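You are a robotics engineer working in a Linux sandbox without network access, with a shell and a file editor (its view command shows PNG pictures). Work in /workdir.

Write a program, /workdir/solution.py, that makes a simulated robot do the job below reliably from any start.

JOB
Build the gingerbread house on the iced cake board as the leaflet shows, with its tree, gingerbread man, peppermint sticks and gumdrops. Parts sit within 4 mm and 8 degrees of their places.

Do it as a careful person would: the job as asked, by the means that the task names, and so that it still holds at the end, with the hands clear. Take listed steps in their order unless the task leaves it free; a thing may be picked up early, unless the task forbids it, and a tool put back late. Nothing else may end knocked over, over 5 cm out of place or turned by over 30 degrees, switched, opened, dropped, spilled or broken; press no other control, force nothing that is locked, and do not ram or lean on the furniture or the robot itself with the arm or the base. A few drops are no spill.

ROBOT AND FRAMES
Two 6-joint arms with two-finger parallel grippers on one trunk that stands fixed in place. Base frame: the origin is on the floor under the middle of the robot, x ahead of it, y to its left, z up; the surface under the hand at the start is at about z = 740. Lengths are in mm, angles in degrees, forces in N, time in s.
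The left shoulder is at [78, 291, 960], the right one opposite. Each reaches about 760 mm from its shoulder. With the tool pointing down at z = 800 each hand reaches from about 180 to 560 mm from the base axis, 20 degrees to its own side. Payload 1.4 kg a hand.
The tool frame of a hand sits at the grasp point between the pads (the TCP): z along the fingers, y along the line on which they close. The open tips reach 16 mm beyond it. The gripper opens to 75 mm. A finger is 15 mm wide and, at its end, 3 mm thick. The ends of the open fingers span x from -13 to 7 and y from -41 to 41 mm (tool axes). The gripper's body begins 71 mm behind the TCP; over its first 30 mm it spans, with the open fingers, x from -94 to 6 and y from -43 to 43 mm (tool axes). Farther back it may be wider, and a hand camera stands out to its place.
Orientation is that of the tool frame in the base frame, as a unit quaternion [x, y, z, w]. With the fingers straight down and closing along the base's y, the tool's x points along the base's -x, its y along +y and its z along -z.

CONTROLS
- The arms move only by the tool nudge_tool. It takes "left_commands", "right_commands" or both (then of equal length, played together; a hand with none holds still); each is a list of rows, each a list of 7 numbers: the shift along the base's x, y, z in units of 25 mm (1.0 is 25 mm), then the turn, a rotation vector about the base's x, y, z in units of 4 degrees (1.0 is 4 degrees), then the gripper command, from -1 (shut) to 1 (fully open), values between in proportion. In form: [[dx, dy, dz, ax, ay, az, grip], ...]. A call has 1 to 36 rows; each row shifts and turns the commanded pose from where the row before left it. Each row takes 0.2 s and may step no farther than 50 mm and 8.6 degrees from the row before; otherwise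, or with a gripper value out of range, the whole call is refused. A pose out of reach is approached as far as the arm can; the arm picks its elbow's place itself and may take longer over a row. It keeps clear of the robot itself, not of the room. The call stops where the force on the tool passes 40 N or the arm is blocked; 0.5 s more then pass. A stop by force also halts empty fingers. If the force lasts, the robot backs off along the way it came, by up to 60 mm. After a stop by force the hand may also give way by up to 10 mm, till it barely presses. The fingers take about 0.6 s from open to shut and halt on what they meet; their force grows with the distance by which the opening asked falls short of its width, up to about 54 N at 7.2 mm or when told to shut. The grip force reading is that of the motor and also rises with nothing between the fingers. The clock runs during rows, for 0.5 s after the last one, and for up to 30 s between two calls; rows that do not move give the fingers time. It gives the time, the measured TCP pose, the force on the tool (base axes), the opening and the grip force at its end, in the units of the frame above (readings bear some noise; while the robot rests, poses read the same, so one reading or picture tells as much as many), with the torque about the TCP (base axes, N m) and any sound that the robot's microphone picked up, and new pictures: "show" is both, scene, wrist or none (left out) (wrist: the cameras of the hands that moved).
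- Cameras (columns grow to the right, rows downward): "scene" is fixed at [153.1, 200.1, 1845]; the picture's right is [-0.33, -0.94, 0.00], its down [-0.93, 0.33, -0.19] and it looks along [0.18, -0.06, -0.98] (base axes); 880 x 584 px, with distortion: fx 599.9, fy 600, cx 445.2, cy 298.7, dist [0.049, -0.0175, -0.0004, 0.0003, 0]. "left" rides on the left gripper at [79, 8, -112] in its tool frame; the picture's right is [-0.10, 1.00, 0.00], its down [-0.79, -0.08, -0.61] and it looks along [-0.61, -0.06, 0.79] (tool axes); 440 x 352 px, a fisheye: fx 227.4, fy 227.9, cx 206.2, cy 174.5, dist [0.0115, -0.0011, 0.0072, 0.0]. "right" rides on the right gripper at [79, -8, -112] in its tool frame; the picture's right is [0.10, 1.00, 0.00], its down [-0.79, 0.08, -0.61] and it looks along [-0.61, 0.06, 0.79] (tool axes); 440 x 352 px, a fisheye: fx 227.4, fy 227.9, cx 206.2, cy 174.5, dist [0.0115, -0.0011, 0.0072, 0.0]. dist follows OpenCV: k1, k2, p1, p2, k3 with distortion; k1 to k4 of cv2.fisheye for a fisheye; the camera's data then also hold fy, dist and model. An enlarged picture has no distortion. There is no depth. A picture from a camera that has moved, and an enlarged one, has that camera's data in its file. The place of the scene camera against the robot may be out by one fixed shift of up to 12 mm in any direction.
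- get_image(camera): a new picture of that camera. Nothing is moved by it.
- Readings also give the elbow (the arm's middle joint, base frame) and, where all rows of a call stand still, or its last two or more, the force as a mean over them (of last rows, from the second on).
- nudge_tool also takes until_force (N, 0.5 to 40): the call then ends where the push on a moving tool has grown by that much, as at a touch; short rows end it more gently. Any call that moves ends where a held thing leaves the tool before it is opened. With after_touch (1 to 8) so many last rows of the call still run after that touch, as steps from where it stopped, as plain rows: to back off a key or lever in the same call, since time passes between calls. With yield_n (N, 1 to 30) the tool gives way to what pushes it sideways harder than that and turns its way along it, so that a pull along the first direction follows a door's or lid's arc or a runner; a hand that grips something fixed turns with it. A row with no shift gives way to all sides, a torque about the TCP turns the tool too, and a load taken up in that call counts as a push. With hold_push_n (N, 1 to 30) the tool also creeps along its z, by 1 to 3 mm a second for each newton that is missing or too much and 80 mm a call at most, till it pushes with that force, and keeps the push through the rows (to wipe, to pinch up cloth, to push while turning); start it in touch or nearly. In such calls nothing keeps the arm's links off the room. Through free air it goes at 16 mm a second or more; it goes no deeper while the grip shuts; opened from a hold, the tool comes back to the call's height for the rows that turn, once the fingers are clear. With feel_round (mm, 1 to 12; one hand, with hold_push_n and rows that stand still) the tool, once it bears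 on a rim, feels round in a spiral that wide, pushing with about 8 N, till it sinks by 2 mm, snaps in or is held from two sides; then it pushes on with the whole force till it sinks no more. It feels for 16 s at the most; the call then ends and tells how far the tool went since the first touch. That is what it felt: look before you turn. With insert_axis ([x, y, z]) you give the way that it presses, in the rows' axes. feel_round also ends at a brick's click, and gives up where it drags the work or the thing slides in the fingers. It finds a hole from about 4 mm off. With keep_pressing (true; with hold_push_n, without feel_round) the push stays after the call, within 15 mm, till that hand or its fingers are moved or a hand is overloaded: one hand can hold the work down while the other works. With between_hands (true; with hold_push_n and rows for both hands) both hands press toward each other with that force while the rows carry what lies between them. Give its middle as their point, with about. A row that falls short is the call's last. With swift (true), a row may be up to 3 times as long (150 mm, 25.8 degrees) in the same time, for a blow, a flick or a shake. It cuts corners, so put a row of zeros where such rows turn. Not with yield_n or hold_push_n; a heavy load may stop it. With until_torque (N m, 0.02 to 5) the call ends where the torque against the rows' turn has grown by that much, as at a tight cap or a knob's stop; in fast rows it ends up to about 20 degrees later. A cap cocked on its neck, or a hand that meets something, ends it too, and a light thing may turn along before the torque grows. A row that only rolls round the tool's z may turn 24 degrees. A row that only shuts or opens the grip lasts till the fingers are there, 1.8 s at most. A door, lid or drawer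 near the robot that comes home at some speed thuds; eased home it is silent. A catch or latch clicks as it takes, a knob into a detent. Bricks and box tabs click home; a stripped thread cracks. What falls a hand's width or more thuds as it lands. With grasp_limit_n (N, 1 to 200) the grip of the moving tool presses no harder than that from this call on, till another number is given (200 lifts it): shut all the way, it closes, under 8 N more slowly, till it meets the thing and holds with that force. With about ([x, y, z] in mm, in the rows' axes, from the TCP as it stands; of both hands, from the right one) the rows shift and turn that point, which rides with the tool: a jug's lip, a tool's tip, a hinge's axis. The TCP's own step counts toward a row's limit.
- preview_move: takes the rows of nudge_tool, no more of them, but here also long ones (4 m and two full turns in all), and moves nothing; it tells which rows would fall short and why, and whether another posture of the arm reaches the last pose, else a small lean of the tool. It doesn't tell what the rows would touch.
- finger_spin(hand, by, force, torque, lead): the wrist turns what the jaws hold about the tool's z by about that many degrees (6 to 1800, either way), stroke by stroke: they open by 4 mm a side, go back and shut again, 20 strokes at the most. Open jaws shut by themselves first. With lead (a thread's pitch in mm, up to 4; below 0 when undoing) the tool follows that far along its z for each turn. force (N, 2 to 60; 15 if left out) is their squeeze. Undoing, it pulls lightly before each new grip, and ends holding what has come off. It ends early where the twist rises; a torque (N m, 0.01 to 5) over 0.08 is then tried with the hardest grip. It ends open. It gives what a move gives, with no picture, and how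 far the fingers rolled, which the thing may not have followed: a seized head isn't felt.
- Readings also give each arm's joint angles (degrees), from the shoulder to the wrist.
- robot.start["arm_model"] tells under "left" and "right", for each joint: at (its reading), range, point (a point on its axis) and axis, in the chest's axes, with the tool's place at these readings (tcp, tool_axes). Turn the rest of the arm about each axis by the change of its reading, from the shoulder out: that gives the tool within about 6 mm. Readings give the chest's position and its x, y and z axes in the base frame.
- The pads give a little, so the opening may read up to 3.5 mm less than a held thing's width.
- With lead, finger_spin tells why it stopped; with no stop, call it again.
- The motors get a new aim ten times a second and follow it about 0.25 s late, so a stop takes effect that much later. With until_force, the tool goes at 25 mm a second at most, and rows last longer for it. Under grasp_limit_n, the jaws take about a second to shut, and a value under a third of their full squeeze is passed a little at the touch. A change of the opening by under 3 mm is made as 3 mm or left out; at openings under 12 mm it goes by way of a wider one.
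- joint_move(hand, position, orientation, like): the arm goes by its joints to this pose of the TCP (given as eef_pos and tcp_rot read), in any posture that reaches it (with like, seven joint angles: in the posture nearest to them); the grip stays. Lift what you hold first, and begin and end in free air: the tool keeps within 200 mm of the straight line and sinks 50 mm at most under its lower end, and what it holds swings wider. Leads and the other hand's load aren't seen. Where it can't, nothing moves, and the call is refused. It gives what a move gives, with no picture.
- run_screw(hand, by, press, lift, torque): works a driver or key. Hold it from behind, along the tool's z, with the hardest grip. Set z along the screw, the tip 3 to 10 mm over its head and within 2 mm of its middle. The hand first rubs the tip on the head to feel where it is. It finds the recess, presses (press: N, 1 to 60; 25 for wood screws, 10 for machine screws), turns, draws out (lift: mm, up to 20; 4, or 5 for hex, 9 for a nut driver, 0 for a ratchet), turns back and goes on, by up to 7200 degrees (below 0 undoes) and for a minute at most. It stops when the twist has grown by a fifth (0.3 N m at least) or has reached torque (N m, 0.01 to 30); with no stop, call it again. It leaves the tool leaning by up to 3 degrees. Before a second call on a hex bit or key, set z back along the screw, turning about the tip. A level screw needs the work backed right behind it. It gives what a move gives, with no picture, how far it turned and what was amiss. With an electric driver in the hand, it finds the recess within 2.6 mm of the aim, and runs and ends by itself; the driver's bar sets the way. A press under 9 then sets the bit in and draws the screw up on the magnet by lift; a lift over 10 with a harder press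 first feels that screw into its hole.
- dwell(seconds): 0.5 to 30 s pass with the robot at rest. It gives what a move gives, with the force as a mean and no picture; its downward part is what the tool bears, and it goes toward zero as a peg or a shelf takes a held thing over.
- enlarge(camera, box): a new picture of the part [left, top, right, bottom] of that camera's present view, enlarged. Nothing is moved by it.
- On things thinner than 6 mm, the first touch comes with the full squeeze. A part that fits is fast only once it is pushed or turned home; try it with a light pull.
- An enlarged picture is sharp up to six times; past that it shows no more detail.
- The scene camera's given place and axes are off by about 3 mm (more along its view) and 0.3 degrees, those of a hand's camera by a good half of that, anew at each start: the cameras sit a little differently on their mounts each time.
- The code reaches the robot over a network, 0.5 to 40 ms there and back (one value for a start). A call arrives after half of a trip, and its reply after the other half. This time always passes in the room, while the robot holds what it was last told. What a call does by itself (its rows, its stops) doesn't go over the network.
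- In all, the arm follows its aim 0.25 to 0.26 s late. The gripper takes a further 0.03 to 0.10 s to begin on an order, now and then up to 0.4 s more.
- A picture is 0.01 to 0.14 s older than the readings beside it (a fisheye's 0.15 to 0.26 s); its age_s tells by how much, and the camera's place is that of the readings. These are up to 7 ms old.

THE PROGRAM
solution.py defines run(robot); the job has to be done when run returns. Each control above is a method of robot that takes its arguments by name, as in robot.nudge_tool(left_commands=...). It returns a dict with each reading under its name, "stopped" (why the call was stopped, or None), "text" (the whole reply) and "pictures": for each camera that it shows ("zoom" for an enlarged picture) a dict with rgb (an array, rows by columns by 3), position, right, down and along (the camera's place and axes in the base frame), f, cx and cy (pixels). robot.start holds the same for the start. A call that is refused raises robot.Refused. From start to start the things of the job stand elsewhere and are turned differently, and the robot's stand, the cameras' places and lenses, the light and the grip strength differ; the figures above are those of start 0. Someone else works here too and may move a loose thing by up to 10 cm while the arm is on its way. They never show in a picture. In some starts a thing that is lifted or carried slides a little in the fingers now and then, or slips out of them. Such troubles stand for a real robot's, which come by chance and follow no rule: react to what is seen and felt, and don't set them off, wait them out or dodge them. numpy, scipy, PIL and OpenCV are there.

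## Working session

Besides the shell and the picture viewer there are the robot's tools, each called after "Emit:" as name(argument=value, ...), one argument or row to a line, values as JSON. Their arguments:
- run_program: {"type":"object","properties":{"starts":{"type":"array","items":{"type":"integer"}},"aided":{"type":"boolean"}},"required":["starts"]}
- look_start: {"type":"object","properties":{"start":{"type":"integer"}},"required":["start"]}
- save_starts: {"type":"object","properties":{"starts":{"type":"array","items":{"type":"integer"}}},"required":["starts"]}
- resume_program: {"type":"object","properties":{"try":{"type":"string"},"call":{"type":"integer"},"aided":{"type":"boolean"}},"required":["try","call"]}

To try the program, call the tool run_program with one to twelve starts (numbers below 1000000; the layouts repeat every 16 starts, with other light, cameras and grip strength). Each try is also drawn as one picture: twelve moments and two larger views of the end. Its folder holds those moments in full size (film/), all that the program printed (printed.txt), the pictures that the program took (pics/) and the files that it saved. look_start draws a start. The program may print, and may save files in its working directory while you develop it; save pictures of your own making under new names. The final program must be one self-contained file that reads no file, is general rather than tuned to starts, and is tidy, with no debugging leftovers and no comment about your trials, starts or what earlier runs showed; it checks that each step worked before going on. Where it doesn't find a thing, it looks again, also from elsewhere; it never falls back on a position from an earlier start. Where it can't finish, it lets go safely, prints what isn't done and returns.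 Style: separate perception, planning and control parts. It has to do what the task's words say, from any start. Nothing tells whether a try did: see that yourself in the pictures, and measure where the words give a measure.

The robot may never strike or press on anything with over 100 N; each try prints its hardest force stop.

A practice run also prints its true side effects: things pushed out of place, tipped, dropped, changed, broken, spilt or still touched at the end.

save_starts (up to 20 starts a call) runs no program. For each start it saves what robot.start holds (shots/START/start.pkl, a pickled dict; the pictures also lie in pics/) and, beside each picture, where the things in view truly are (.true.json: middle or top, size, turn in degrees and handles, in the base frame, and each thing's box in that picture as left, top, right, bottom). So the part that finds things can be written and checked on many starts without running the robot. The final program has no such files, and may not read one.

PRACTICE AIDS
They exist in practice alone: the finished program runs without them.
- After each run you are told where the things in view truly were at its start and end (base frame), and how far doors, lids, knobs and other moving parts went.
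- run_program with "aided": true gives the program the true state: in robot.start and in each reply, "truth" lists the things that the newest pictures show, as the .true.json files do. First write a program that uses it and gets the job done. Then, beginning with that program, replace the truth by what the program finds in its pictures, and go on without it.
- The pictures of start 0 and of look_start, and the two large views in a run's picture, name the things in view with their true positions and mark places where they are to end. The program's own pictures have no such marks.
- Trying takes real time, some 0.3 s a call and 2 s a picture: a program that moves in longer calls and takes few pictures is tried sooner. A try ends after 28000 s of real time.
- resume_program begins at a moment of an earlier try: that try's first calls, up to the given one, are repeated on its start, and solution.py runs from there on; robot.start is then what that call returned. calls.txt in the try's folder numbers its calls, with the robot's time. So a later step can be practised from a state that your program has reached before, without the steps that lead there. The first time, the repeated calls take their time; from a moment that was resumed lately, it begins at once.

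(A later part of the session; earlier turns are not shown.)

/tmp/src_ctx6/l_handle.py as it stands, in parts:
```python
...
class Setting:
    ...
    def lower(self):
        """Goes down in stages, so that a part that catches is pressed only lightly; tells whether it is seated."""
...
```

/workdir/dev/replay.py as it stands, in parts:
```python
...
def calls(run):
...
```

Emit:
run_program(
  starts=[49,51,52,53,54,55,58,59,60,63],
  aided=true,
)

```text
start 49: the program ran to its end; ended at 1773 s after 1351 calls; force stops 0; side effects: ginger door broken; picture: runs/038_start49/film.png
truly, at the start (base frame, mm): iced cake board middle [377.0, 40.0, 752.0], turned -180.0 degrees; gingerbread wall middle [242.0, 285.0, 779.0], turned -100.0 degrees; doorway gable middle [345.0, 267.0, 801.0], turned -100.0 degrees; tree half middle [346.0, 465.0, 789.0], turned -98.0 degrees; gingerbread roof middle [294.0, -177.0, 752.0], turned -2.0 degrees; gingerbread wall middle [294.0, 276.0, 779.0], turned -100.0 degrees; window gable middle [396.0, 258.0, 801.0], turned -100.0 degrees; tree half middle [398.0, 458.0, 789.0], turned -98.0 degrees; gingerbread roof middle [415.0, -214.0, 752.0], turned -8.0 degrees; gingerbread door cookie middle [243.0, 479.0, 773.0], turned -98.0 degrees; gingerbread man middle [295.0, 472.0, 778.0], turned -98.0 degrees; gingerbread chimney middle [509.0, -389.0, 763.0], turned -37.0 degrees; peppermint stick middle [516.0, -195.0, 775.0], turned -92.0 degrees; peppermint stick middle [515.0, -235.0, 775.0], turned -92.0 degrees; red gumdrop middle [506.0, -110.0, 750.0], turned 9.0 degrees; green gumdrop middle [360.0, -387.0, 750.0], turned -98.0 degrees
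truly, at the end (base frame, mm): iced cake board middle [377.0, 41.0, 752.0], turned -180.0 degrees; gingerbread wall middle [362.0, 18.0, 781.0], turned 90.0 degrees; doorway gable middle [404.0, 67.0, 803.0], turned -180.0 degrees; tree half middle [287.0, -3.0, 791.0], turned -180.0 degrees; gingerbread roof middle [447.0, 18.0, 839.0], turned 1.0 degrees; gingerbread wall middle [448.0, 18.0, 781.0], turned 90.0 degrees; window gable middle [406.0, -29.0, 803.0], turned -180.0 degrees; tree half middle [288.0, -3.0, 791.0], turned 93.0 degrees; gingerbread roof middle [363.0, 18.0, 839.0], turned 1.0 degrees; gingerbread door cookie middle [10750.0, 10250.0, -59975.0], turned -98.0 degrees; gingerbread man middle [477.0, 115.0, 780.0], turned -179.0 degrees; gingerbread chimney middle [405.0, 18.0, 877.0], turned 1.0 degrees; peppermint stick middle [375.0, 129.0, 781.0], turned -140.0 degrees; peppermint stick middle [432.0, 130.0, 781.0], turned -40.0 degrees; red gumdrop middle [327.0, 113.0, 759.0], turned 49.0 degrees; green gumdrop middle [296.0, 114.0, 759.0], turned 45.0 degrees
Giving up a step: the door does not stay in its place
Not done: door

start 51: the program ran to its end; ended at 1665 s after 1267 calls; force stops 0; side effects: ginger door broken; picture: runs/038_start51/film.png
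truly, at the start (base frame, mm): iced cake board middle [440.0, 10.0, 752.0], turned 19.0 degrees; gingerbread wall middle [350.0, 251.0, 779.0], turned -92.0 degrees; doorway gable middle [454.0, 247.0, 801.0], turned -92.0 degrees; tree half middle [511.0, 416.0, 789.0], turned -88.0 degrees; gingerbread roof middle [310.0, -223.0, 752.0], turned -5.0 degrees; gingerbread wall middle [402.0, 249.0, 779.0], turned -92.0 degrees; window gable middle [506.0, 245.0, 801.0], turned -92.0 degrees; tree half middle [563.0, 417.0, 789.0], turned -88.0 degrees; gingerbread roof middle [450.0, -230.0, 752.0], turned 12.0 degrees; gingerbread door cookie middle [407.0, 413.0, 773.0], turned -88.0 degrees; gingerbread man middle [459.0, 414.0, 778.0], turned -88.0 degrees; gingerbread chimney middle [367.0, -375.0, 763.0], turned 1.0 degrees; peppermint stick middle [573.0, -220.0, 775.0], turned -78.0 degrees; peppermint stick middle [582.0, -259.0, 775.0], turned -78.0 degrees; red gumdrop middle [455.0, -343.0, 750.0], turned 17.0 degrees; green gumdrop middle [474.0, -429.0, 750.0], turned -95.0 degrees
truly, at the end (base frame, mm): iced cake board middle [440.0, 10.0, 752.0], turned 19.0 degrees; gingerbread wall middle [448.0, 37.0, 781.0], turned -71.0 degrees; doorway gable middle [423.0, -22.0, 803.0], turned 19.0 degrees; tree half middle [513.0, 79.0, 791.0], turned -161.0 degrees; gingerbread roof middle [448.0, 38.0, 839.0], turned 19.0 degrees; gingerbread wall middle [366.0, 9.0, 781.0], turned -71.0 degrees; window gable middle [392.0, 69.0, 803.0], turned 19.0 degrees; tree half middle [514.0, 79.0, 791.0], turned 110.0 degrees; gingerbread roof middle [367.0, 11.0, 839.0], turned -161.0 degrees; gingerbread door cookie middle [10800.0, 10200.0, -59975.0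], turned -88.0 degrees; gingerbread man middle [370.0, -93.0, 780.0], turned -161.0 degrees; gingerbread chimney middle [388.0, 16.0, 868.0], turned 19.0 degrees; peppermint stick middle [470.0, -73.0, 781.0], turned -41.0 degrees; peppermint stick middle [415.0, -92.0, 781.0], turned -62.0 degrees; red gumdrop middle [511.0, -44.0, 759.0], turned 138.0 degrees; green gumdrop middle [542.0, -33.0, 759.0], turned 5.0 degrees
Giving up a step: the door does not stay in its place
Not done: door

start 52: the program ran to its end; ended at 1363 s after 985 calls; force stops 0; side effects: none; picture: runs/038_start52/film.png
truly, at the start (base frame, mm): iced cake board middle [311.0, 23.0, 752.0], turned -1.0 degrees; gingerbread wall middle [186.0, 248.0, 779.0], turned -89.0 degrees; doorway gable middle [290.0, 249.0, 801.0], turned -89.0 degrees; tree half middle [400.0, 388.0, 789.0], turned -93.0 degrees; gingerbread roof middle [213.0, -225.0, 752.0], turned -7.0 degrees; gingerbread wall middle [238.0, 248.0, 779.0], turned -89.0 degrees; window gable middle [342.0, 250.0, 801.0], turned -89.0 degrees; tree half middle [452.0, 386.0, 789.0], turned -93.0 degrees; gingerbread roof middle [302.0, -438.0, 752.0], turned -22.0 degrees; gingerbread door cookie middle [296.0, 394.0, 773.0], turned -93.0 degrees; gingerbread man middle [348.0, 391.0, 778.0], turned -93.0 degrees; gingerbread chimney middle [410.0, -316.0, 763.0], turned -163.0 degrees; peppermint stick middle [414.0, -139.0, 775.0], turned -124.0 degrees; peppermint stick middle [392.0, -173.0, 775.0], turned -124.0 degrees; red gumdrop middle [404.0, -257.0, 750.0], turned 30.0 degrees; green gumdrop middle [333.0, -306.0, 750.0], turned 132.0 degrees
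truly, at the end (base frame, mm): iced cake board middle [311.0, 23.0, 752.0], turned -1.0 degrees; gingerbread wall middle [327.0, 45.0, 781.0], turned 89.0 degrees; doorway gable middle [282.0, -3.0, 803.0], turned -1.0 degrees; tree half middle [402.0, 62.0, 791.0], turned 179.0 degrees; gingerbread roof middle [214.0, -224.0, 752.0], turned -9.0 degrees; gingerbread wall middle [241.0, 46.0, 781.0], turned -91.0 degrees; window gable middle [285.0, 93.0, 803.0], turned 0.0 degrees; tree half middle [401.0, 64.0, 791.0], turned 89.0 degrees; gingerbread roof middle [326.0, 46.0, 839.0], turned -1.0 degrees; gingerbread door cookie middle [260.0, -26.0, 775.0], turned -91.0 degrees; gingerbread man middle [210.0, -49.0, 780.0], turned 179.0 degrees; gingerbread chimney middle [410.0, -316.0, 763.0], turned -163.0 degrees; peppermint stick middle [253.0, -65.0, 781.0], turned 159.0 degrees; peppermint stick middle [311.0, -67.0, 781.0], turned 179.0 degrees; red gumdrop middle [358.0, -51.0, 759.0], turned -11.0 degrees; green gumdrop middle [390.0, -52.0, 759.0], turned 110.0 degrees
Giving up a step: the right arm does not reach
Giving up a step: the yellow gumdrop does not stay in its place
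Not done: roof, chimney, yellow gumdrop

start 53: the program ran to its end; ended at 1855 s after 1450 calls; force stops 0; side effects: ginger stick0 broken; ginger stick1 broken; picture: runs/038_start53/film.png
truly, at the start (base frame, mm): iced cake board middle [357.0, 11.0, 752.0], turned -95.0 degrees; gingerbread wall middle [207.0, 240.0, 779.0], turned -90.0 degrees; doorway gable middle [311.0, 240.0, 801.0], turned -90.0 degrees; tree half middle [347.0, 400.0, 789.0], turned -117.0 degrees; gingerbread roof middle [244.0, -274.0, 752.0], turned -1.0 degrees; gingerbread wall middle [259.0, 240.0, 779.0], turned -90.0 degrees; window gable middle [363.0, 240.0, 801.0], turned -90.0 degrees; tree half middle [393.0, 376.0, 789.0], turned -117.0 degrees; gingerbread roof middle [363.0, -267.0, 752.0], turned -4.0 degrees; gingerbread door cookie middle [255.0, 448.0, 773.0], turned -117.0 degrees; gingerbread man middle [301.0, 424.0, 778.0], turned -117.0 degrees; gingerbread chimney middle [466.0, -346.0, 763.0], turned 35.0 degrees; peppermint stick middle [473.0, -213.0, 775.0], turned -77.0 degrees; peppermint stick middle [482.0, -252.0, 775.0], turned -77.0 degrees; red gumdrop middle [478.0, -455.0, 750.0], turned 166.0 degrees; green gumdrop middle [329.0, -444.0, 750.0], turned 172.0 degrees
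truly, at the end (base frame, mm): iced cake board middle [359.0, 9.0, 752.0], turned -95.0 degrees; gingerbread wall middle [380.0, -8.0, 781.0], turned -5.0 degrees; doorway gable middle [338.0, 38.0, 803.0], turned -96.0 degrees; tree half middle [393.0, -86.0, 791.0], turned 85.0 degrees; gingerbread roof middle [391.0, 75.0, 839.0], turned 85.0 degrees; gingerbread wall middle [389.0, 77.0, 781.0], turned -5.0 degrees; window gable middle [433.0, 29.0, 803.0], turned -96.0 degrees; tree half middle [394.0, -87.0, 791.0], turned 176.0 degrees; gingerbread roof middle [381.0, -9.0, 839.0], turned -95.0 degrees; gingerbread door cookie middle [315.0, 63.0, 775.0], turned 175.0 degrees; gingerbread man middle [296.0, 115.0, 780.0], turned 86.0 degrees; gingerbread chimney middle [387.0, 33.0, 877.0], turned 85.0 degrees; peppermint stick middle [276.0, 73.0, 781.0], turned -36.0 degrees; peppermint stick middle [271.0, 16.0, 781.0], turned -36.0 degrees; red gumdrop middle [281.0, -33.0, 759.0], turned 51.0 degrees; green gumdrop middle [279.0, -64.0, 759.0], turned -24.0 degrees
Giving up a step: the yellow gumdrop is out of reach
Not done: yellow gumdrop

start 54: the program ran to its end; ended at 1654 s after 1269 calls; force stops 0; side effects: ginger door broken; picture: runs/038_start54/film.png
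truly, at the start (base frame, mm): iced cake board middle [571.0, 59.0, 752.0], turned -87.0 degrees; gingerbread wall middle [401.0, 287.0, 779.0], turned -90.0 degrees; doorway gable middle [505.0, 288.0, 801.0], turned -90.0 degrees; tree half middle [546.0, 461.0, 789.0], turned -73.0 degrees; gingerbread roof middle [395.0, -83.0, 752.0], turned 177.0 degrees; gingerbread wall middle [453.0, 287.0, 779.0], turned -90.0 degrees; window gable middle [557.0, 288.0, 801.0], turned -90.0 degrees; tree half middle [595.0, 477.0, 789.0], turned -73.0 degrees; gingerbread roof middle [477.0, -259.0, 752.0], turned -47.0 degrees; gingerbread door cookie middle [446.0, 431.0, 773.0], turned -73.0 degrees; gingerbread man middle [496.0, 446.0, 778.0], turned -73.0 degrees; gingerbread chimney middle [555.0, -414.0, 763.0], turned -123.0 degrees; peppermint stick middle [675.0, -221.0, 775.0], turned -118.0 degrees; peppermint stick middle [656.0, -256.0, 775.0], turned -118.0 degrees; red gumdrop middle [616.0, -139.0, 750.0], turned -78.0 degrees; green gumdrop middle [356.0, -283.0, 750.0], turned 82.0 degrees
truly, at the end (base frame, mm): iced cake board middle [536.0, 61.0, 752.0], turned -83.0 degrees; gingerbread wall middle [550.0, 133.0, 781.0], turned 7.0 degrees; doorway gable middle [508.0, 83.0, 803.0], turned -83.0 degrees; tree half middle [590.0, -24.0, 791.0], turned -83.0 degrees; gingerbread roof middle [552.0, 131.0, 839.0], turned -83.0 degrees; gingerbread wall middle [561.0, 48.0, 781.0], turned 7.0 degrees; window gable middle [603.0, 95.0, 803.0], turned -83.0 degrees; tree half middle [590.0, -24.0, 791.0], turned -173.0 degrees; gingerbread roof middle [562.0, 47.0, 839.0], turned -83.0 degrees; gingerbread door cookie middle [10900.0, 10250.0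, -59975.0], turned -72.0 degrees; gingerbread man middle [451.0, 150.0, 780.0], turned 97.0 degrees; gingerbread chimney middle [556.0, 89.0, 877.0], turned -83.0 degrees; peppermint stick middle [441.0, 106.0, 781.0], turned -65.0 degrees; peppermint stick middle [449.0, 48.0, 781.0], turned -102.0 degrees; red gumdrop middle [468.0, 5.0, 759.0], turned -3.0 degrees; green gumdrop middle [473.0, -30.0, 759.0], turned -142.0 degrees
Giving up a step: the door does not stay in its place
Not done: door

start 55: the program ran to its end; ended at 1614 s after 1341 calls; force stops 0; side effects: ginger door broken; ginger stick0 broken; picture: runs/038_start55/film.png
truly, at the start (base frame, mm): iced cake board middle [498.0, -6.0, 752.0], turned -86.0 degrees; gingerbread wall middle [378.0, 252.0, 779.0], turned -91.0 degrees; doorway gable middle [482.0, 251.0, 801.0], turned -91.0 degrees; tree half middle [542.0, 425.0, 789.0], turned -90.0 degrees; gingerbread roof middle [397.0, -452.0, 752.0], turned -179.0 degrees; gingerbread wall middle [430.0, 251.0, 779.0], turned -91.0 degrees; window gable middle [534.0, 250.0, 801.0], turned -91.0 degrees; tree half middle [594.0, 425.0, 789.0], turned -90.0 degrees; gingerbread roof middle [451.0, -231.0, 752.0], turned 1.0 degrees; gingerbread door cookie middle [438.0, 424.0, 773.0], turned -90.0 degrees; gingerbread man middle [490.0, 424.0, 778.0], turned -90.0 degrees; gingerbread chimney middle [591.0, -425.0, 763.0], turned -7.0 degrees; peppermint stick middle [544.0, -187.0, 775.0], turned -102.0 degrees; peppermint stick middle [535.0, -226.0, 775.0], turned -102.0 degrees; red gumdrop middle [630.0, -324.0, 750.0], turned -72.0 degrees; green gumdrop middle [606.0, -222.0, 750.0], turned 71.0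 degrees
truly, at the end (base frame, mm): iced cake board middle [499.0, -6.0, 752.0], turned -86.0 degrees; gingerbread wall middle [517.0, 65.0, 781.0], turned 4.0 degrees; doorway gable middle [473.0, 19.0, 803.0], turned -86.0 degrees; tree half middle [547.0, -94.0, 791.0], turned -86.0 degrees; gingerbread roof middle [523.0, -20.0, 839.0], turned -86.0 degrees; gingerbread wall middle [522.0, -20.0, 781.0], turned 4.0 degrees; window gable middle [568.0, 25.0, 803.0], turned -86.0 degrees; tree half middle [547.0, -96.0, 791.0], turned -176.0 degrees; gingerbread roof middle [518.0, 64.0, 839.0], turned 94.0 degrees; gingerbread door cookie middle [10850.0, 10200.0, -59975.0], turned -90.0 degrees; gingerbread man middle [419.0, 89.0, 780.0], turned 95.0 degrees; gingerbread chimney middle [520.0, 22.0, 877.0], turned 94.0 degrees; peppermint stick middle [406.0, 44.0, 781.0], turned -46.0 degrees; peppermint stick middle [411.0, -13.0, 781.0], turned 95.0 degrees; red gumdrop middle [428.0, -57.0, 759.0], turned 3.0 degrees; green gumdrop middle [430.0, -91.0, 759.0], turned 25.0 degrees
Giving up a step: the door does not stay in its place
Not done: door

start 58: the program ran to its end; ended at 1583 s after 1180 calls; force stops 0; side effects: none; picture: runs/038_start58/film.png
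truly, at the start (base frame, mm): iced cake board middle [420.0, 118.0, 752.0], turned 89.0 degrees; gingerbread wall middle [245.0, 344.0, 779.0], turned -88.0 degrees; doorway gable middle [349.0, 348.0, 801.0], turned -88.0 degrees; tree half middle [396.0, 506.0, 789.0], turned -123.0 degrees; gingerbread roof middle [283.0, -249.0, 752.0], turned 176.0 degrees; gingerbread wall middle [297.0, 346.0, 779.0], turned -88.0 degrees; window gable middle [401.0, 350.0, 801.0], turned -88.0 degrees; tree half middle [439.0, 477.0, 789.0], turned -123.0 degrees; gingerbread roof middle [398.0, -147.0, 752.0], turned 4.0 degrees; gingerbread door cookie middle [308.0, 563.0, 773.0], turned -123.0 degrees; gingerbread man middle [352.0, 534.0, 778.0], turned -123.0 degrees; gingerbread chimney middle [493.0, -321.0, 763.0], turned 81.0 degrees; peppermint stick middle [510.0, -75.0, 775.0], turned -92.0 degrees; peppermint stick middle [509.0, -115.0, 775.0], turned -92.0 degrees; red gumdrop middle [273.0, -113.0, 750.0], turned -62.0 degrees; green gumdrop middle [243.0, 69.0, 750.0], turned -86.0 degrees
truly, at the end (base frame, mm): iced cake board middle [421.0, 118.0, 752.0], turned 89.0 degrees; gingerbread wall middle [398.0, 49.0, 781.0], turned 179.0 degrees; doorway gable middle [447.0, 91.0, 803.0], turned 89.0 degrees; tree half middle [404.0, 209.0, 784.0], turned 89.0 degrees; gingerbread roof middle [400.0, 50.0, 839.0], turned 89.0 degrees; gingerbread wall middle [400.0, 134.0, 781.0], turned 179.0 degrees; window gable middle [352.0, 93.0, 803.0], turned 89.0 degrees; tree half middle [440.0, 477.0, 789.0], turned -123.0 degrees; gingerbread roof middle [402.0, 134.0, 839.0], turned 88.0 degrees; gingerbread door cookie middle [469.0, 68.0, 775.0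], turned 179.0 degrees; gingerbread man middle [493.0, 16.0, 780.0], turned 90.0 degrees; gingerbread chimney middle [399.0, 95.0, 877.0], turned 89.0 degrees; peppermint stick middle [509.0, 117.0, 781.0], turned -151.0 degrees; peppermint stick middle [508.0, 60.0, 781.0], turned -92.0 degrees; red gumdrop middle [497.0, 163.0, 759.0], turned -15.0 degrees; green gumdrop middle [498.0, 197.0, 759.0], turned 42.0 degrees
Giving up a step: the lower tree half does not stay in its place
Not done: lower tree half, upper tree half

start 59: the program ran to its end; ended at 1603 s after 1297 calls; force stops 0; side effects: ginger door broken; ginger stick0 broken; picture: runs/038_start59/film.png
truly, at the start (base frame, mm): iced cake board middle [431.0, 10.0, 752.0], turned 92.0 degrees; gingerbread wall middle [338.0, 239.0, 779.0], turned -87.0 degrees; doorway gable middle [442.0, 246.0, 801.0], turned -87.0 degrees; tree half middle [469.0, 410.0, 789.0], turned -93.0 degrees; gingerbread roof middle [316.0, -257.0, 752.0], turned 171.0 degrees; gingerbread wall middle [390.0, 242.0, 779.0], turned -87.0 degrees; window gable middle [494.0, 249.0, 801.0], turned -87.0 degrees; tree half middle [521.0, 407.0, 789.0], turned -93.0 degrees; gingerbread roof middle [496.0, -501.0, 752.0], turned 23.0 degrees; gingerbread door cookie middle [366.0, 416.0, 773.0], turned -93.0 degrees; gingerbread man middle [417.0, 413.0, 778.0], turned -93.0 degrees; gingerbread chimney middle [391.0, -372.0, 763.0], turned 47.0 degrees; peppermint stick middle [437.0, -261.0, 775.0], turned -79.0 degrees; peppermint stick middle [445.0, -300.0, 775.0], turned -79.0 degrees; red gumdrop middle [548.0, -323.0, 750.0], turned 134.0 degrees; green gumdrop middle [263.0, -438.0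, 750.0], turned -33.0 degrees
truly, at the end (base frame, mm): iced cake board middle [405.0, 7.0, 752.0], turned 93.0 degrees; gingerbread wall middle [382.0, 22.0, 781.0], turned 4.0 degrees; doorway gable middle [433.0, -17.0, 803.0], turned -86.0 degrees; tree half middle [357.0, 95.0, 791.0], turned 94.0 degrees; gingerbread roof middle [387.0, -62.0, 839.0], turned 94.0 degrees; gingerbread wall middle [388.0, -64.0, 781.0], turned 4.0 degrees; window gable middle [337.0, -23.0, 803.0], turned -86.0 degrees; tree half middle [357.0, 95.0, 791.0], turned 4.0 degrees; gingerbread roof middle [382.0, 22.0, 839.0], turned 94.0 degrees; gingerbread door cookie middle [10803.0, 10200.0, -59975.0], turned -93.0 degrees; gingerbread man middle [485.0, -88.0, 780.0], turned 95.0 degrees; gingerbread chimney middle [384.0, -20.0, 877.0], turned 94.0 degrees; peppermint stick middle [496.0, -42.0, 781.0], turned -27.0 degrees; peppermint stick middle [494.0, 15.0, 781.0], turned 33.0 degrees; red gumdrop middle [476.0, 61.0, 759.0], turned -173.0 degrees; green gumdrop middle [475.0, 94.0, 759.0], turned -63.0 degrees
Giving up a step: the door does not stay in its place
Not done: door

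start 60: the program ran to its end; ended at 1669 s after 1371 calls; force stops 0; side effects: none; picture: runs/038_start60/film.png
truly, at the start (base frame, mm): iced cake board middle [509.0, -12.0, 752.0], turned -88.0 degrees; gingerbread wall middle [369.0, 243.0, 779.0], turned -96.0 degrees; doorway gable middle [473.0, 231.0, 801.0], turned -96.0 degrees; tree half middle [481.0, 415.0, 789.0], turned -78.0 degrees; gingerbread roof middle [362.0, -255.0, 752.0], turned 10.0 degrees; gingerbread wall middle [421.0, 237.0, 779.0], turned -96.0 degrees; window gable middle [524.0, 226.0, 801.0], turned -96.0 degrees; tree half middle [532.0, 426.0, 789.0], turned -78.0 degrees; gingerbread roof middle [521.0, -241.0, 752.0], turned 0.0 degrees; gingerbread door cookie middle [379.0, 394.0, 773.0], turned -78.0 degrees; gingerbread man middle [430.0, 405.0, 778.0], turned -78.0 degrees; gingerbread chimney middle [570.0, -416.0, 763.0], turned 87.0 degrees; peppermint stick middle [616.0, -217.0, 775.0], turned -71.0 degrees; peppermint stick middle [629.0, -255.0, 775.0], turned -71.0 degrees; red gumdrop middle [390.0, -381.0, 750.0], turned -85.0 degrees; green gumdrop middle [467.0, -387.0, 750.0], turned 79.0 degrees
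truly, at the end (base frame, mm): iced cake board middle [489.0, -12.0, 752.0], turned -90.0 degrees; gingerbread wall middle [512.0, 58.0, 781.0], turned 1.0 degrees; doorway gable middle [464.0, 14.0, 803.0], turned -90.0 degrees; tree half middle [531.0, -101.0, 791.0], turned -89.0 degrees; gingerbread roof middle [512.0, 57.0, 839.0], turned 90.0 degrees; gingerbread wall middle [512.0, -27.0, 781.0], turned 0.0 degrees; window gable middle [560.0, 15.0, 803.0], turned -90.0 degrees; tree half middle [532.0, 426.0, 789.0], turned -78.0 degrees; gingerbread roof middle [513.0, -28.0, 839.0], turned -90.0 degrees; gingerbread door cookie middle [440.0, 38.0, 775.0], turned -180.0 degrees; gingerbread man middle [415.0, 88.0, 780.0], turned 91.0 degrees; gingerbread chimney middle [512.0, 14.0, 877.0], turned 90.0 degrees; peppermint stick middle [400.0, -13.0, 781.0], turned -70.0 degrees; peppermint stick middle [401.0, 45.0, 781.0], turned -51.0 degrees; red gumdrop middle [416.0, -59.0, 759.0], turned 26.0 degrees; green gumdrop middle [416.0, -92.0, 759.0], turned 105.0 degrees
Giving up a step: the left arm does not reach
Not done: upper tree half

start 63: the program ran to its end; ended at 1565 s after 1258 calls; force stops 0; side effects: ginger door broken; picture: runs/038_start63/film.png
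truly, at the start (base frame, mm): iced cake board middle [464.0, -17.0, 752.0], turned -94.0 degrees; gingerbread wall middle [438.0, 242.0, 779.0], turned -87.0 degrees; doorway gable middle [542.0, 248.0, 801.0], turned -87.0 degrees; tree half middle [444.0, 434.0, 789.0], turned -72.0 degrees; gingerbread roof middle [453.0, -483.0, 752.0], turned 66.0 degrees; gingerbread wall middle [490.0, 245.0, 779.0], turned -87.0 degrees; window gable middle [594.0, 251.0, 801.0], turned -87.0 degrees; tree half middle [493.0, 450.0, 789.0], turned -72.0 degrees; gingerbread roof middle [498.0, -240.0, 752.0], turned 0.0 degrees; gingerbread door cookie middle [345.0, 401.0, 773.0], turned -72.0 degrees; gingerbread man middle [394.0, 418.0, 778.0], turned -72.0 degrees; gingerbread chimney middle [409.0, -281.0, 763.0], turned -67.0 degrees; peppermint stick middle [606.0, -270.0, 775.0], turned -114.0 degrees; peppermint stick middle [590.0, -307.0, 775.0], turned -114.0 degrees; red gumdrop middle [477.0, -386.0, 750.0], turned -98.0 degrees; green gumdrop middle [303.0, -68.0, 750.0], turned 175.0 degrees
truly, at the end (base frame, mm): iced cake board middle [464.0, -17.0, 752.0], turned -93.0 degrees; gingerbread wall middle [491.0, 53.0, 781.0], turned -3.0 degrees; doorway gable middle [441.0, 12.0, 803.0], turned -93.0 degrees; tree half middle [501.0, -110.0, 791.0], turned -94.0 degrees; gingerbread roof middle [493.0, 51.0, 839.0], turned 87.0 degrees; gingerbread wall middle [486.0, -33.0, 781.0], turned -3.0 degrees; window gable middle [536.0, 6.0, 803.0], turned -93.0 degrees; tree half middle [501.0, -111.0, 791.0], turned 178.0 degrees; gingerbread roof middle [488.0, -33.0, 839.0], turned -93.0 degrees; gingerbread door cookie middle [10850.0, 10200.0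, -59975.0], turned -72.0 degrees; gingerbread man middle [397.0, 87.0, 780.0], turned 87.0 degrees; gingerbread chimney middle [491.0, 9.0, 877.0], turned -93.0 degrees; peppermint stick middle [378.0, 45.0, 781.0], turned -54.0 degrees; peppermint stick middle [375.0, -13.0, 781.0], turned -11.0 degrees; red gumdrop middle [388.0, -60.0, 759.0], turned 108.0 degrees; green gumdrop middle [386.0, -93.0, 759.0], turned -138.0 degrees
Giving up a step: the door does not stay in its place
Not done: door
```

```bash
cd /workdir/runs; for s in 49 51 52 53 54 55 58 59 60 63; do echo "== $s"; grep -E "TROUBLE|GIVEN|STOPPED|REFUSED|INTERRUPTED|RELAY|drawn|RESYNC" 038_start$s/log.txt | sed -E 's/^\[([0-9]+) [0-9]+s\] +/\1 /' | cut -c1-140 | awk '{k=$0; sub(/^[0-9]+ /,"",k); if (k==p) {c++} else {if (c) print "   x" c+1; c=0; print}; p=k}'; done
```

```text
== 49
213 TROUBLE Lost lost sight of the narrow rack
   x7
362 GIVEN UP the door does not stay in its place
798 TROUBLE Lost lost sight of the chimney
   x3
1312 RESYNC right [0.0 -2.5 4.8 -2.3 0.2 -0.5]
== 51
213 TROUBLE Lost lost sight of the narrow rack
   x7
366 GIVEN UP the door does not stay in its place
721 TROUBLE Lost lost sight of the chimney
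745 INTERRUPTED right stopped in row 11 (right hand): the held thing left the tool; the commanded pose is now the measured one ()
745 TROUBLE Stopped stopped in row 11 (right hand): the held thing left the tool; the commanded pose is now the measured one
755 TROUBLE Lost lost sight of the chimney
== 52
97 RESYNC right [-1.6 0.1 0.1 0.0 -1.3 -1.2]
159 INTERRUPTED right None (right hand out of reach, approached as far as the arm can: row 21 (row 21: the arm would meet the robot's body; 
160 INTERRUPTED right None (right hand out of reach, approached as far as the arm can: row 2 (row 2: the arm would meet the robot's body; sh
496 INTERRUPTED right stopped in row 1 (right hand): the held thing left the tool; the commanded pose is now the measured one ()
496 TROUBLE Stopped stopped in row 1 (right hand): the held thing left the tool; the commanded pose is now the measured one
499 INTERRUPTED right None (right hand out of reach, approached as far as the arm can: row 2 (row 2: the arm would meet the robot's body; sh
499 GIVEN UP the right arm does not reach
703 TROUBLE Lost lost sight of the yellow gumdrop
   x7
762 GIVEN UP the yellow gumdrop does not stay in its place
948 INTERRUPTED left None (left hand out of reach, approached as far as the arm can: row 7 (row 7: the arm would meet the robot's body; shor
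984 RESYNC left [1.2 0.5 -0.4 -0.7 2.6 0.9]
== 53
379 INTERRUPTED right None (right hand out of reach, approached as far as the arm can: row 13 (row 13: the arm would meet the robot's body; 
719 INTERRUPTED left None (left hand out of reach, approached as far as the arm can: row 1 (row 1: the arm would meet the robot's body; shor
722 TROUBLE FellShort the left arm does not reach
728 INTERRUPTED left None (left hand out of reach, approached as far as the arm can: row 4 (row 4: the arm would meet the robot's body; shor
1218 GIVEN UP the yellow gumdrop is out of reach
1388 RESYNC right [-0.4 -2.6 -2.0 -11.9 -1.6 1.1]
1390 INTERRUPTED right stopped in row 6 (right hand): the arm was blocked (forearm on something outside); the commanded pose is now the meas
1390 TROUBLE Stopped stopped in row 6 (right hand): the arm was blocked (forearm on something outside); the commanded pose is now the measur
1450 RESYNC right [-6.6 -2.5 3.6 -0.8 -5.9 -5.8]
== 54
101 drawn [533.0 54.8] -83.46
229 TROUBLE Lost lost sight of the narrow rack
   x7
381 GIVEN UP the door does not stay in its place
850 PLAN upper tree half left 5.60 0 20.00 [0.0 0.5 -0.9 -0.0 -3.5 67.6] RELAY
== 55
207 TROUBLE Lost lost sight of the narrow rack
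   x7
361 GIVEN UP the door does not stay in its place
363 RESYNC left [-0.1 -0.7 1.0 -3.6 -0.4 -0.8]
381 RESYNC left [0.3 0.1 -1.1 3.8 -1.1 0.4]
== 58
277 INTERRUPTED right None (right hand out of reach, approached as far as the arm can: row 29 (row 29: the arm would meet the robot's body; 
416 RESYNC right [1.6 -1.0 0.3 -0.6 1.2 2.3]
480 TROUBLE Lost lost sight of the roof
681 TROUBLE Trouble the lower tree half is off its place
686 TROUBLE Lost lost sight of the board
   x6
761 GIVEN UP the lower tree half does not stay in its place
1118 TROUBLE Lost lost sight of the stick holder
== 59
101 drawn [404.9 -8.6] 90.69
231 TROUBLE Lost lost sight of the narrow rack
   x7
381 GIVEN UP the door does not stay in its place
570 RESYNC left [-1.8 -0.9 1.4 -1.5 -1.8 -1.8]
1128 INTERRUPTED right stopped in row 10 (right hand): the held thing left the tool; the commanded pose is now the measured one ()
1128 TROUBLE Stopped stopped in row 10 (right hand): the held thing left the tool; the commanded pose is now the measured one
== 60
92 INTERRUPTED right stopped in row 2 (right hand): the held thing left the tool; the commanded pose is now the measured one ()
92 TROUBLE Stopped stopped in row 2 (right hand): the held thing left the tool; the commanded pose is now the measured one
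119 TROUBLE Lost lost sight of the board
433 TROUBLE Trouble the window gable does not go all the way down
824 RESYNC left [0.1 3.4 -6.3 4.1 -0.3 -0.8]
1088 INTERRUPTED left None (left hand out of reach, approached as far as the arm can: row 30 (row 30: joint 4 at its end (1 is at the should
1090 INTERRUPTED left None (left hand out of reach, approached as far as the arm can: row 2 (row 2: joint 4 at its end (1 is at the shoulder
1090 TROUBLE Trouble there is no way for the left arm
1093 INTERRUPTED left None (left hand out of reach, approached as far as the arm can: row 3 (row 3: joint 4 at its end (1 is at the shoulder
1093 GIVEN UP the left arm does not reach
1114 RESYNC left [2.8 0.1 -2.7 6.8 2.4 1.6]
== 63
211 TROUBLE Lost lost sight of the narrow rack
   x7
363 GIVEN UP the door does not stay in its place
```

```bash
cd /workdir/runs; for s in 49 51 52 53 54 55 58 59 60 63; do echo "== $s"; awk '/PLAN door /{f=1} /PLAN (window|doorway)/{f=0} f' 038_start$s/log.txt | grep -E "PLAN|hover|down|lifted|SET" | head -4 | sed -E 's/^\[([0-9]+) [0-9]+s\] +/\1 /' | cut -c1-120; done
```

```text
== 49
193 PLAN door left 4.00 0 20.00 [0.0 0.5 -0.9 -0.0 -3.5 40.1] 
201 hover 30.00 [-0.3 1.0 0.3] [0.2 -0.1 -0.1]
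213 down [0.4 -0.2 0.8] 29.40 0.10
218 PLAN door left 4.00 0 20.00 [0.0 0.5 -0.9 -0.0 -3.5 40.1] 
== 51
194 PLAN door left 3.00 0 20.00 [0.0 0.1 -1.0 -0.0 -0.6 41.0] 
202 hover 30.00 [1.0 -0.4 0.7] [-0.1 0.1 0.0]
213 down [-0.5 0.1 -1.0] 28.80 0.20
218 PLAN door left 3.00 0 20.00 [0.0 0.1 -1.0 -0.0 -0.6 41.0] 
== 52
196 PLAN door left 2.80 0 20.00 [0.0 0.0 -1.0 -0.0 -0.0 41.0] 
204 hover 30.00 [-0.9 0.3 -0.7] [0.0 0.1 -0.0]
217 down [2.8 -0.2 -0.2] 29.80 10.90
223 lifted 29.40 9.70
== 53
221 PLAN door left 2.70 0 20.00 [0.0 0.0 -1.0 -0.0 -0.0 41.0] 
229 hover 30.00 [-0.0 0.0 0.0] [0.3 -0.2 0.0]
241 down [1.6 0.3 -1.2] 29.90 6.20
247 lifted 29.80 5.40
== 54
209 PLAN door left 2.80 0 20.00 [0.0 0.1 -1.0 -0.0 -0.6 41.0] 
217 hover 30.00 [-0.0 -0.0 -0.1] [-0.1 0.2 -0.3]
229 down [0.5 -0.5 0.7] 29.10 0.20
234 PLAN door left 2.80 0 20.00 [0.0 0.1 -1.0 -0.0 -0.6 41.0] 
== 55
187 PLAN door left 2.80 0 20.00 [0.0 0.1 -1.0 -0.0 -0.6 41.0] 
195 hover 30.00 [-0.7 0.2 0.5] [0.3 0.2 -0.0]
207 down [0.6 -0.8 1.3] 28.40 0.00
212 PLAN door left 2.80 0 20.00 [0.0 0.1 -1.0 -0.0 -0.6 41.0] 
== 58
193 PLAN door left 4.00 0 20.00 [0.0 0.5 -0.9 -0.0 -3.5 40.1] 
201 hover 30.00 [0.1 0.0 0.0] [0.2 -0.2 0.0]
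213 down [-2.0 -0.1 -1.2] 29.60 7.80
219 lifted 29.60 6.30
== 59
211 PLAN door left 4.00 0 20.00 [0.0 0.5 -0.9 -0.0 -3.5 40.1] 
219 hover 30.00 [-0.7 0.5 -0.0] [0.3 -0.2 0.3]
231 down [2.1 -2.4 -0.7] 28.60 0.00
236 PLAN door left 4.00 0 20.00 [0.0 0.5 -0.9 -0.0 -3.5 40.1] 
== 60
263 PLAN door left 2.80 0 20.00 [0.0 0.0 -1.0 -0.0 -0.0 41.0] 
271 hover 30.00 [0.1 -0.3 0.2] [0.1 0.3 -0.1]
284 down [0.8 -0.1 -0.3] 29.90 6.90
290 lifted 29.90 5.90
== 63
192 PLAN door left 2.80 0 20.00 [0.0 0.0 -1.0 -0.0 -0.0 41.0] 
200 hover 30.00 [-0.3 -0.5 -0.4] [0.1 -0.0 -0.2]
211 down [1.6 -0.2 -1.0] 28.40 0.00
216 PLAN door left 2.80 0 20.00 [0.0 0.0 -1.0 -0.0 -0.0 41.0] 
```

```bash
cd /workdir/dev; cat replay.py | head -40; cat > /tmp/t.py <<'E'
from replay import *
import re
for s,a,b in ((49,196,213),(51,197,213),(52,199,218),(53,224,242),(54,212,229),(55,190,207),(58,196,214),(59,214,231),(60,266,285),(63,195,211)):
    d,c=calls(f'038_start{s}'); print('==',s)
    out=[]
    for n,name,args,r in c:
        if a<=n<=b and name=='nudge_tool':
            door=[t for t in r.get('truth',[]) if 'door c' in t['name']] if r.get('truth') else None
            snd=[l for l in r['text'].split('\n') if 'sound' in l.lower() or 'heard' in l.lower() or 'micro' in l.lower()]
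            out.append(f"{n}:z{r['left_eef_pos'][2]:.0f} g{r['left_finger_gap']:.1f} f{r['left_finger_force']:.1f} F{r['left_wrist_force'][2]:.0f} {snd or ''}")
    print(' | '.join(out))
E
./py /tmp/t.py
```

```text
import sys; sys.path.insert(0,'/workdir/dev')
import pickle,cv2,glob,os,numpy as np
def calls(run):
    d=glob.glob(f'/workdir/runs/{run}')[0]; out=[]
    with open(d+'/calls.pkl','rb') as f:
        while True:
            try: out.append(pickle.load(f))
            except (EOFError,pickle.UnpicklingError): break
    files=sorted((f for f in os.listdir(d+'/pics') if f.endswith('.png') and not f.startswith('000_')),key=lambda f:int(f.split('_')[0])); i=0
    for n,name,args,r in out:
        for k,p in (r.get('pictures') or {}).items():
            if n==0: p['file']=f'000_{k}.png'
            else: p['file']=files[i]; assert k in files[i]; i+=1
    return d,out
def full(d,c):
    n,name,args,r=c; r=dict(r)
    if r.get('pictures'): r['pictures']={k:dict(p,rgb=cv2.imread(f'{d}/pics/'+p['file'])[...,::-1].copy()) for k,p in r['pictures'].items()}
    return r
class End(BaseException): pass
class Replay:
    """gives the recorded replies in order, whatever is asked"""
    class Refused(Exception): pass
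    def __init__(s,run,until=None):
        s.d,s.c=calls(run); s.start=full(s.d,s.c[0]); s.i=0; s.until=until or len(s.c)-1
    def __getattr__(s,name):
        def call(**a):
            s.i+=1
            if s.i>s.until: raise End()
            if s.c[s.i][1]!=name: print('replay diverges at',s.i,name,s.c[s.i][1]); raise End()
            return full(s.d,s.c[s.i])
        return call
== 49
196:z838 g49.8 f0.1 F1  | 198:z838 g23.8 f0.1 F0  | 199:z838 g28.7 f0.1 F1  | 200:z824 g28.7 f0.0 F2  | 202:z821 g28.7 f0.0 F1  | 203:z818 g28.7 f0.1 F0  | 204:z815 g28.7 f0.0 F1  | 205:z812 g28.7 f0.0 F0  | 206:z809 g28.7 f0.1 F2  | 207:z806 g29.0 f0.8 F2  | 208:z803 g29.4 f0.1 F2 ['heard: crash'] | 209:z800 g29.4 f0.0 F1  | 210:z797 g29.4 f0.1 F0  | 211:z795 g29.4 f0.1 F1  | 212:z792 g29.4 f0.1 F1 
== 51
197:z838 g50.1 f0.0 F-0  | 199:z838 g24.3 f0.0 F0  | 200:z837 g29.1 f0.0 F0  | 201:z821 g29.1 f0.0 F1  | 203:z820 g29.1 f0.1 F1  | 204:z816 g29.1 f0.0 F1  | 205:z814 g29.1 f0.0 F0  | 206:z811 g29.1 f0.1 F0  | 207:z807 g29.1 f0.1 F1  | 208:z804 g29.1 f0.0 F0  | 209:z802 g29.1 f0.1 F1  | 210:z797 g28.8 f0.0 F1 ['heard: crash'] | 211:z795 g28.8 f0.1 F1  | 212:z792 g28.8 f0.2 F0 
== 52
199:z837 g50.2 f0.1 F0  | 201:z836 g24.2 f0.0 F1  | 202:z835 g29.1 f0.0 F-0  | 203:z822 g29.1 f0.0 F0  | 205:z819 g29.1 f0.0 F1  | 206:z816 g29.1 f0.1 F0  | 207:z814 g29.1 f0.0 F0  | 208:z810 g29.1 f0.1 F1  | 209:z808 g29.1 f0.0 F1  | 210:z804 g29.1 f0.1 F2  | 211:z801 g29.1 f0.0 F0  | 212:z798 g29.4 f8.9 F2  | 213:z796 g29.4 f10.1 F7  | 214:z794 g29.8 f10.4 F10  | 215:z792 g29.4 f10.1 F12  | 216:z791 g29.8 f10.9 F11  | 218:z793 g29.4 f9.5 F1 
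== 53
224:z836 g50.0 f0.0 F1  | 226:z835 g24.0 f0.1 F1  | 227:z835 g28.9 f0.0 F1  | 228:z821 g28.9 f0.1 F2  | 230:z819 g28.9 f0.1 F1  | 231:z816 g28.9 f0.0 F1  | 232:z812 g28.9 f0.2 F1  | 233:z809 g28.9 f0.1 F0  | 234:z806 g28.9 f0.1 F1  | 235:z803 g28.9 f0.1 F1  | 236:z801 g29.4 f3.8 F3  | 237:z798 g29.8 f4.8 F3  | 238:z796 g29.9 f5.8 F6  | 239:z793 g29.8 f5.8 F6  | 240:z791 g29.9 f6.2 F6  | 242:z795 g29.8 f5.6 F0 
== 54
212:z835 g49.8 f0.1 F0  | 214:z835 g23.8 f0.1 F0  | 215:z834 g28.8 f0.0 F0  | 216:z821 g28.8 f0.0 F1  | 218:z818 g28.8 f0.1 F1  | 219:z815 g28.8 f0.0 F1  | 220:z812 g28.8 f0.1 F1  | 221:z809 g28.8 f0.1 F1  | 222:z806 g28.8 f0.1 F0  | 223:z804 g28.8 f0.1 F2  | 224:z800 g29.0 f0.5 F2  | 225:z797 g29.0 f1.3 F1 ['heard: crash'] | 226:z794 g29.1 f0.0 F0  | 227:z791 g29.1 f0.1 F1  | 228:z790 g29.1 f0.2 F1 
== 55
190:z839 g50.3 f0.0 F2  | 192:z838 g24.4 f0.1 F-1  | 193:z838 g29.3 f0.2 F-0  | 194:z821 g29.3 f0.0 F1  | 196:z820 g29.3 f0.0 F2  | 197:z816 g29.3 f0.1 F0  | 198:z813 g29.3 f0.0 F1  | 199:z810 g29.3 f0.1 F0  | 200:z807 g29.3 f0.0 F1  | 201:z804 g29.3 f0.0 F1  | 202:z800 g27.4 f4.8 F1 ['heard: crash'] | 203:z798 g28.4 f0.1 F0  | 204:z795 g28.4 f0.1 F2  | 205:z793 g28.4 f0.0 F1  | 206:z791 g28.4 f0.0 F2 
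== 58
196:z832 g50.2 f0.1 F1  | 198:z832 g23.9 f0.0 F0  | 199:z831 g28.9 f0.1 F-1  | 200:z819 g28.9 f0.1 F1  | 202:z816 g28.9 f0.0 F1  | 203:z813 g28.9 f0.1 F-0  | 204:z809 g28.9 f0.0 F0  | 205:z807 g28.9 f0.1 F2  | 206:z803 g28.9 f0.0 F2  | 207:z801 g28.9 f0.0 F2  | 208:z798 g29.6 f5.5 F3  | 209:z796 g29.6 f6.6 F5  | 210:z794 g29.6 f7.8 F7  | 211:z792 g29.6 f7.8 F8  | 212:z789 g29.6 f7.8 F8  | 214:z790 g29.6 f5.9 F0 
== 59
214:z830 g49.8 f0.0 F1  | 216:z830 g23.8 f0.1 F1  | 217:z830 g28.8 f0.1 F1  | 218:z813 g28.8 f0.1 F1  | 220:z810 g28.8 f0.0 F0  | 221:z808 g28.8 f0.0 F0  | 222:z804 g28.8 f0.1 F2  | 223:z801 g28.8 f0.2 F2  | 224:z798 g28.8 f0.1 F2  | 225:z796 g28.8 f0.0 F1  | 226:z794 g29.2 f2.4 F4  | 227:z790 g28.6 f0.0 F0 ['heard: crash'] | 228:z787 g28.6 f0.0 F1  | 229:z783 g28.6 f0.1 F1  | 230:z781 g28.6 f0.0 F1 
== 60
266:z835 g49.7 f0.1 F0  | 268:z835 g23.7 f0.0 F0  | 269:z835 g28.6 f0.1 F-0  | 270:z820 g28.6 f0.0 F0  | 272:z818 g28.6 f0.0 F1  | 273:z816 g28.6 f0.1 F0  | 274:z812 g28.6 f0.2 F1  | 275:z810 g28.6 f0.0 F-0  | 276:z807 g28.6 f0.0 F1  | 277:z804 g28.6 f0.0 F0  | 278:z801 g28.6 f0.2 F2  | 279:z799 g29.1 f3.0 F2  | 280:z796 g29.6 f5.3 F3  | 281:z794 g29.9 f6.4 F6  | 282:z792 g29.9 f6.7 F6  | 283:z789 g29.9 f6.9 F5  | 285:z792 g29.9 f6.1 F0 
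== 63
195:z836 g49.8 f0.1 F1  | 197:z836 g23.9 f0.1 F1  | 198:z835 g28.8 f0.1 F0  | 199:z821 g28.8 f0.1 F2  | 201:z818 g28.8 f0.2 F1  | 202:z815 g28.8 f0.0 F1  | 203:z812 g28.8 f0.0 F0  | 204:z809 g28.8 f0.0 F0  | 205:z807 g28.8 f0.1 F1  | 206:z803 g28.8 f0.0 F1  | 207:z800 g28.8 f0.2 F1  | 208:z796 g28.4 f0.0 F1 ['heard: crash'] | 209:z794 g28.4 f0.1 F1  | 210:z791 g28.4 f0.0 F0 
```

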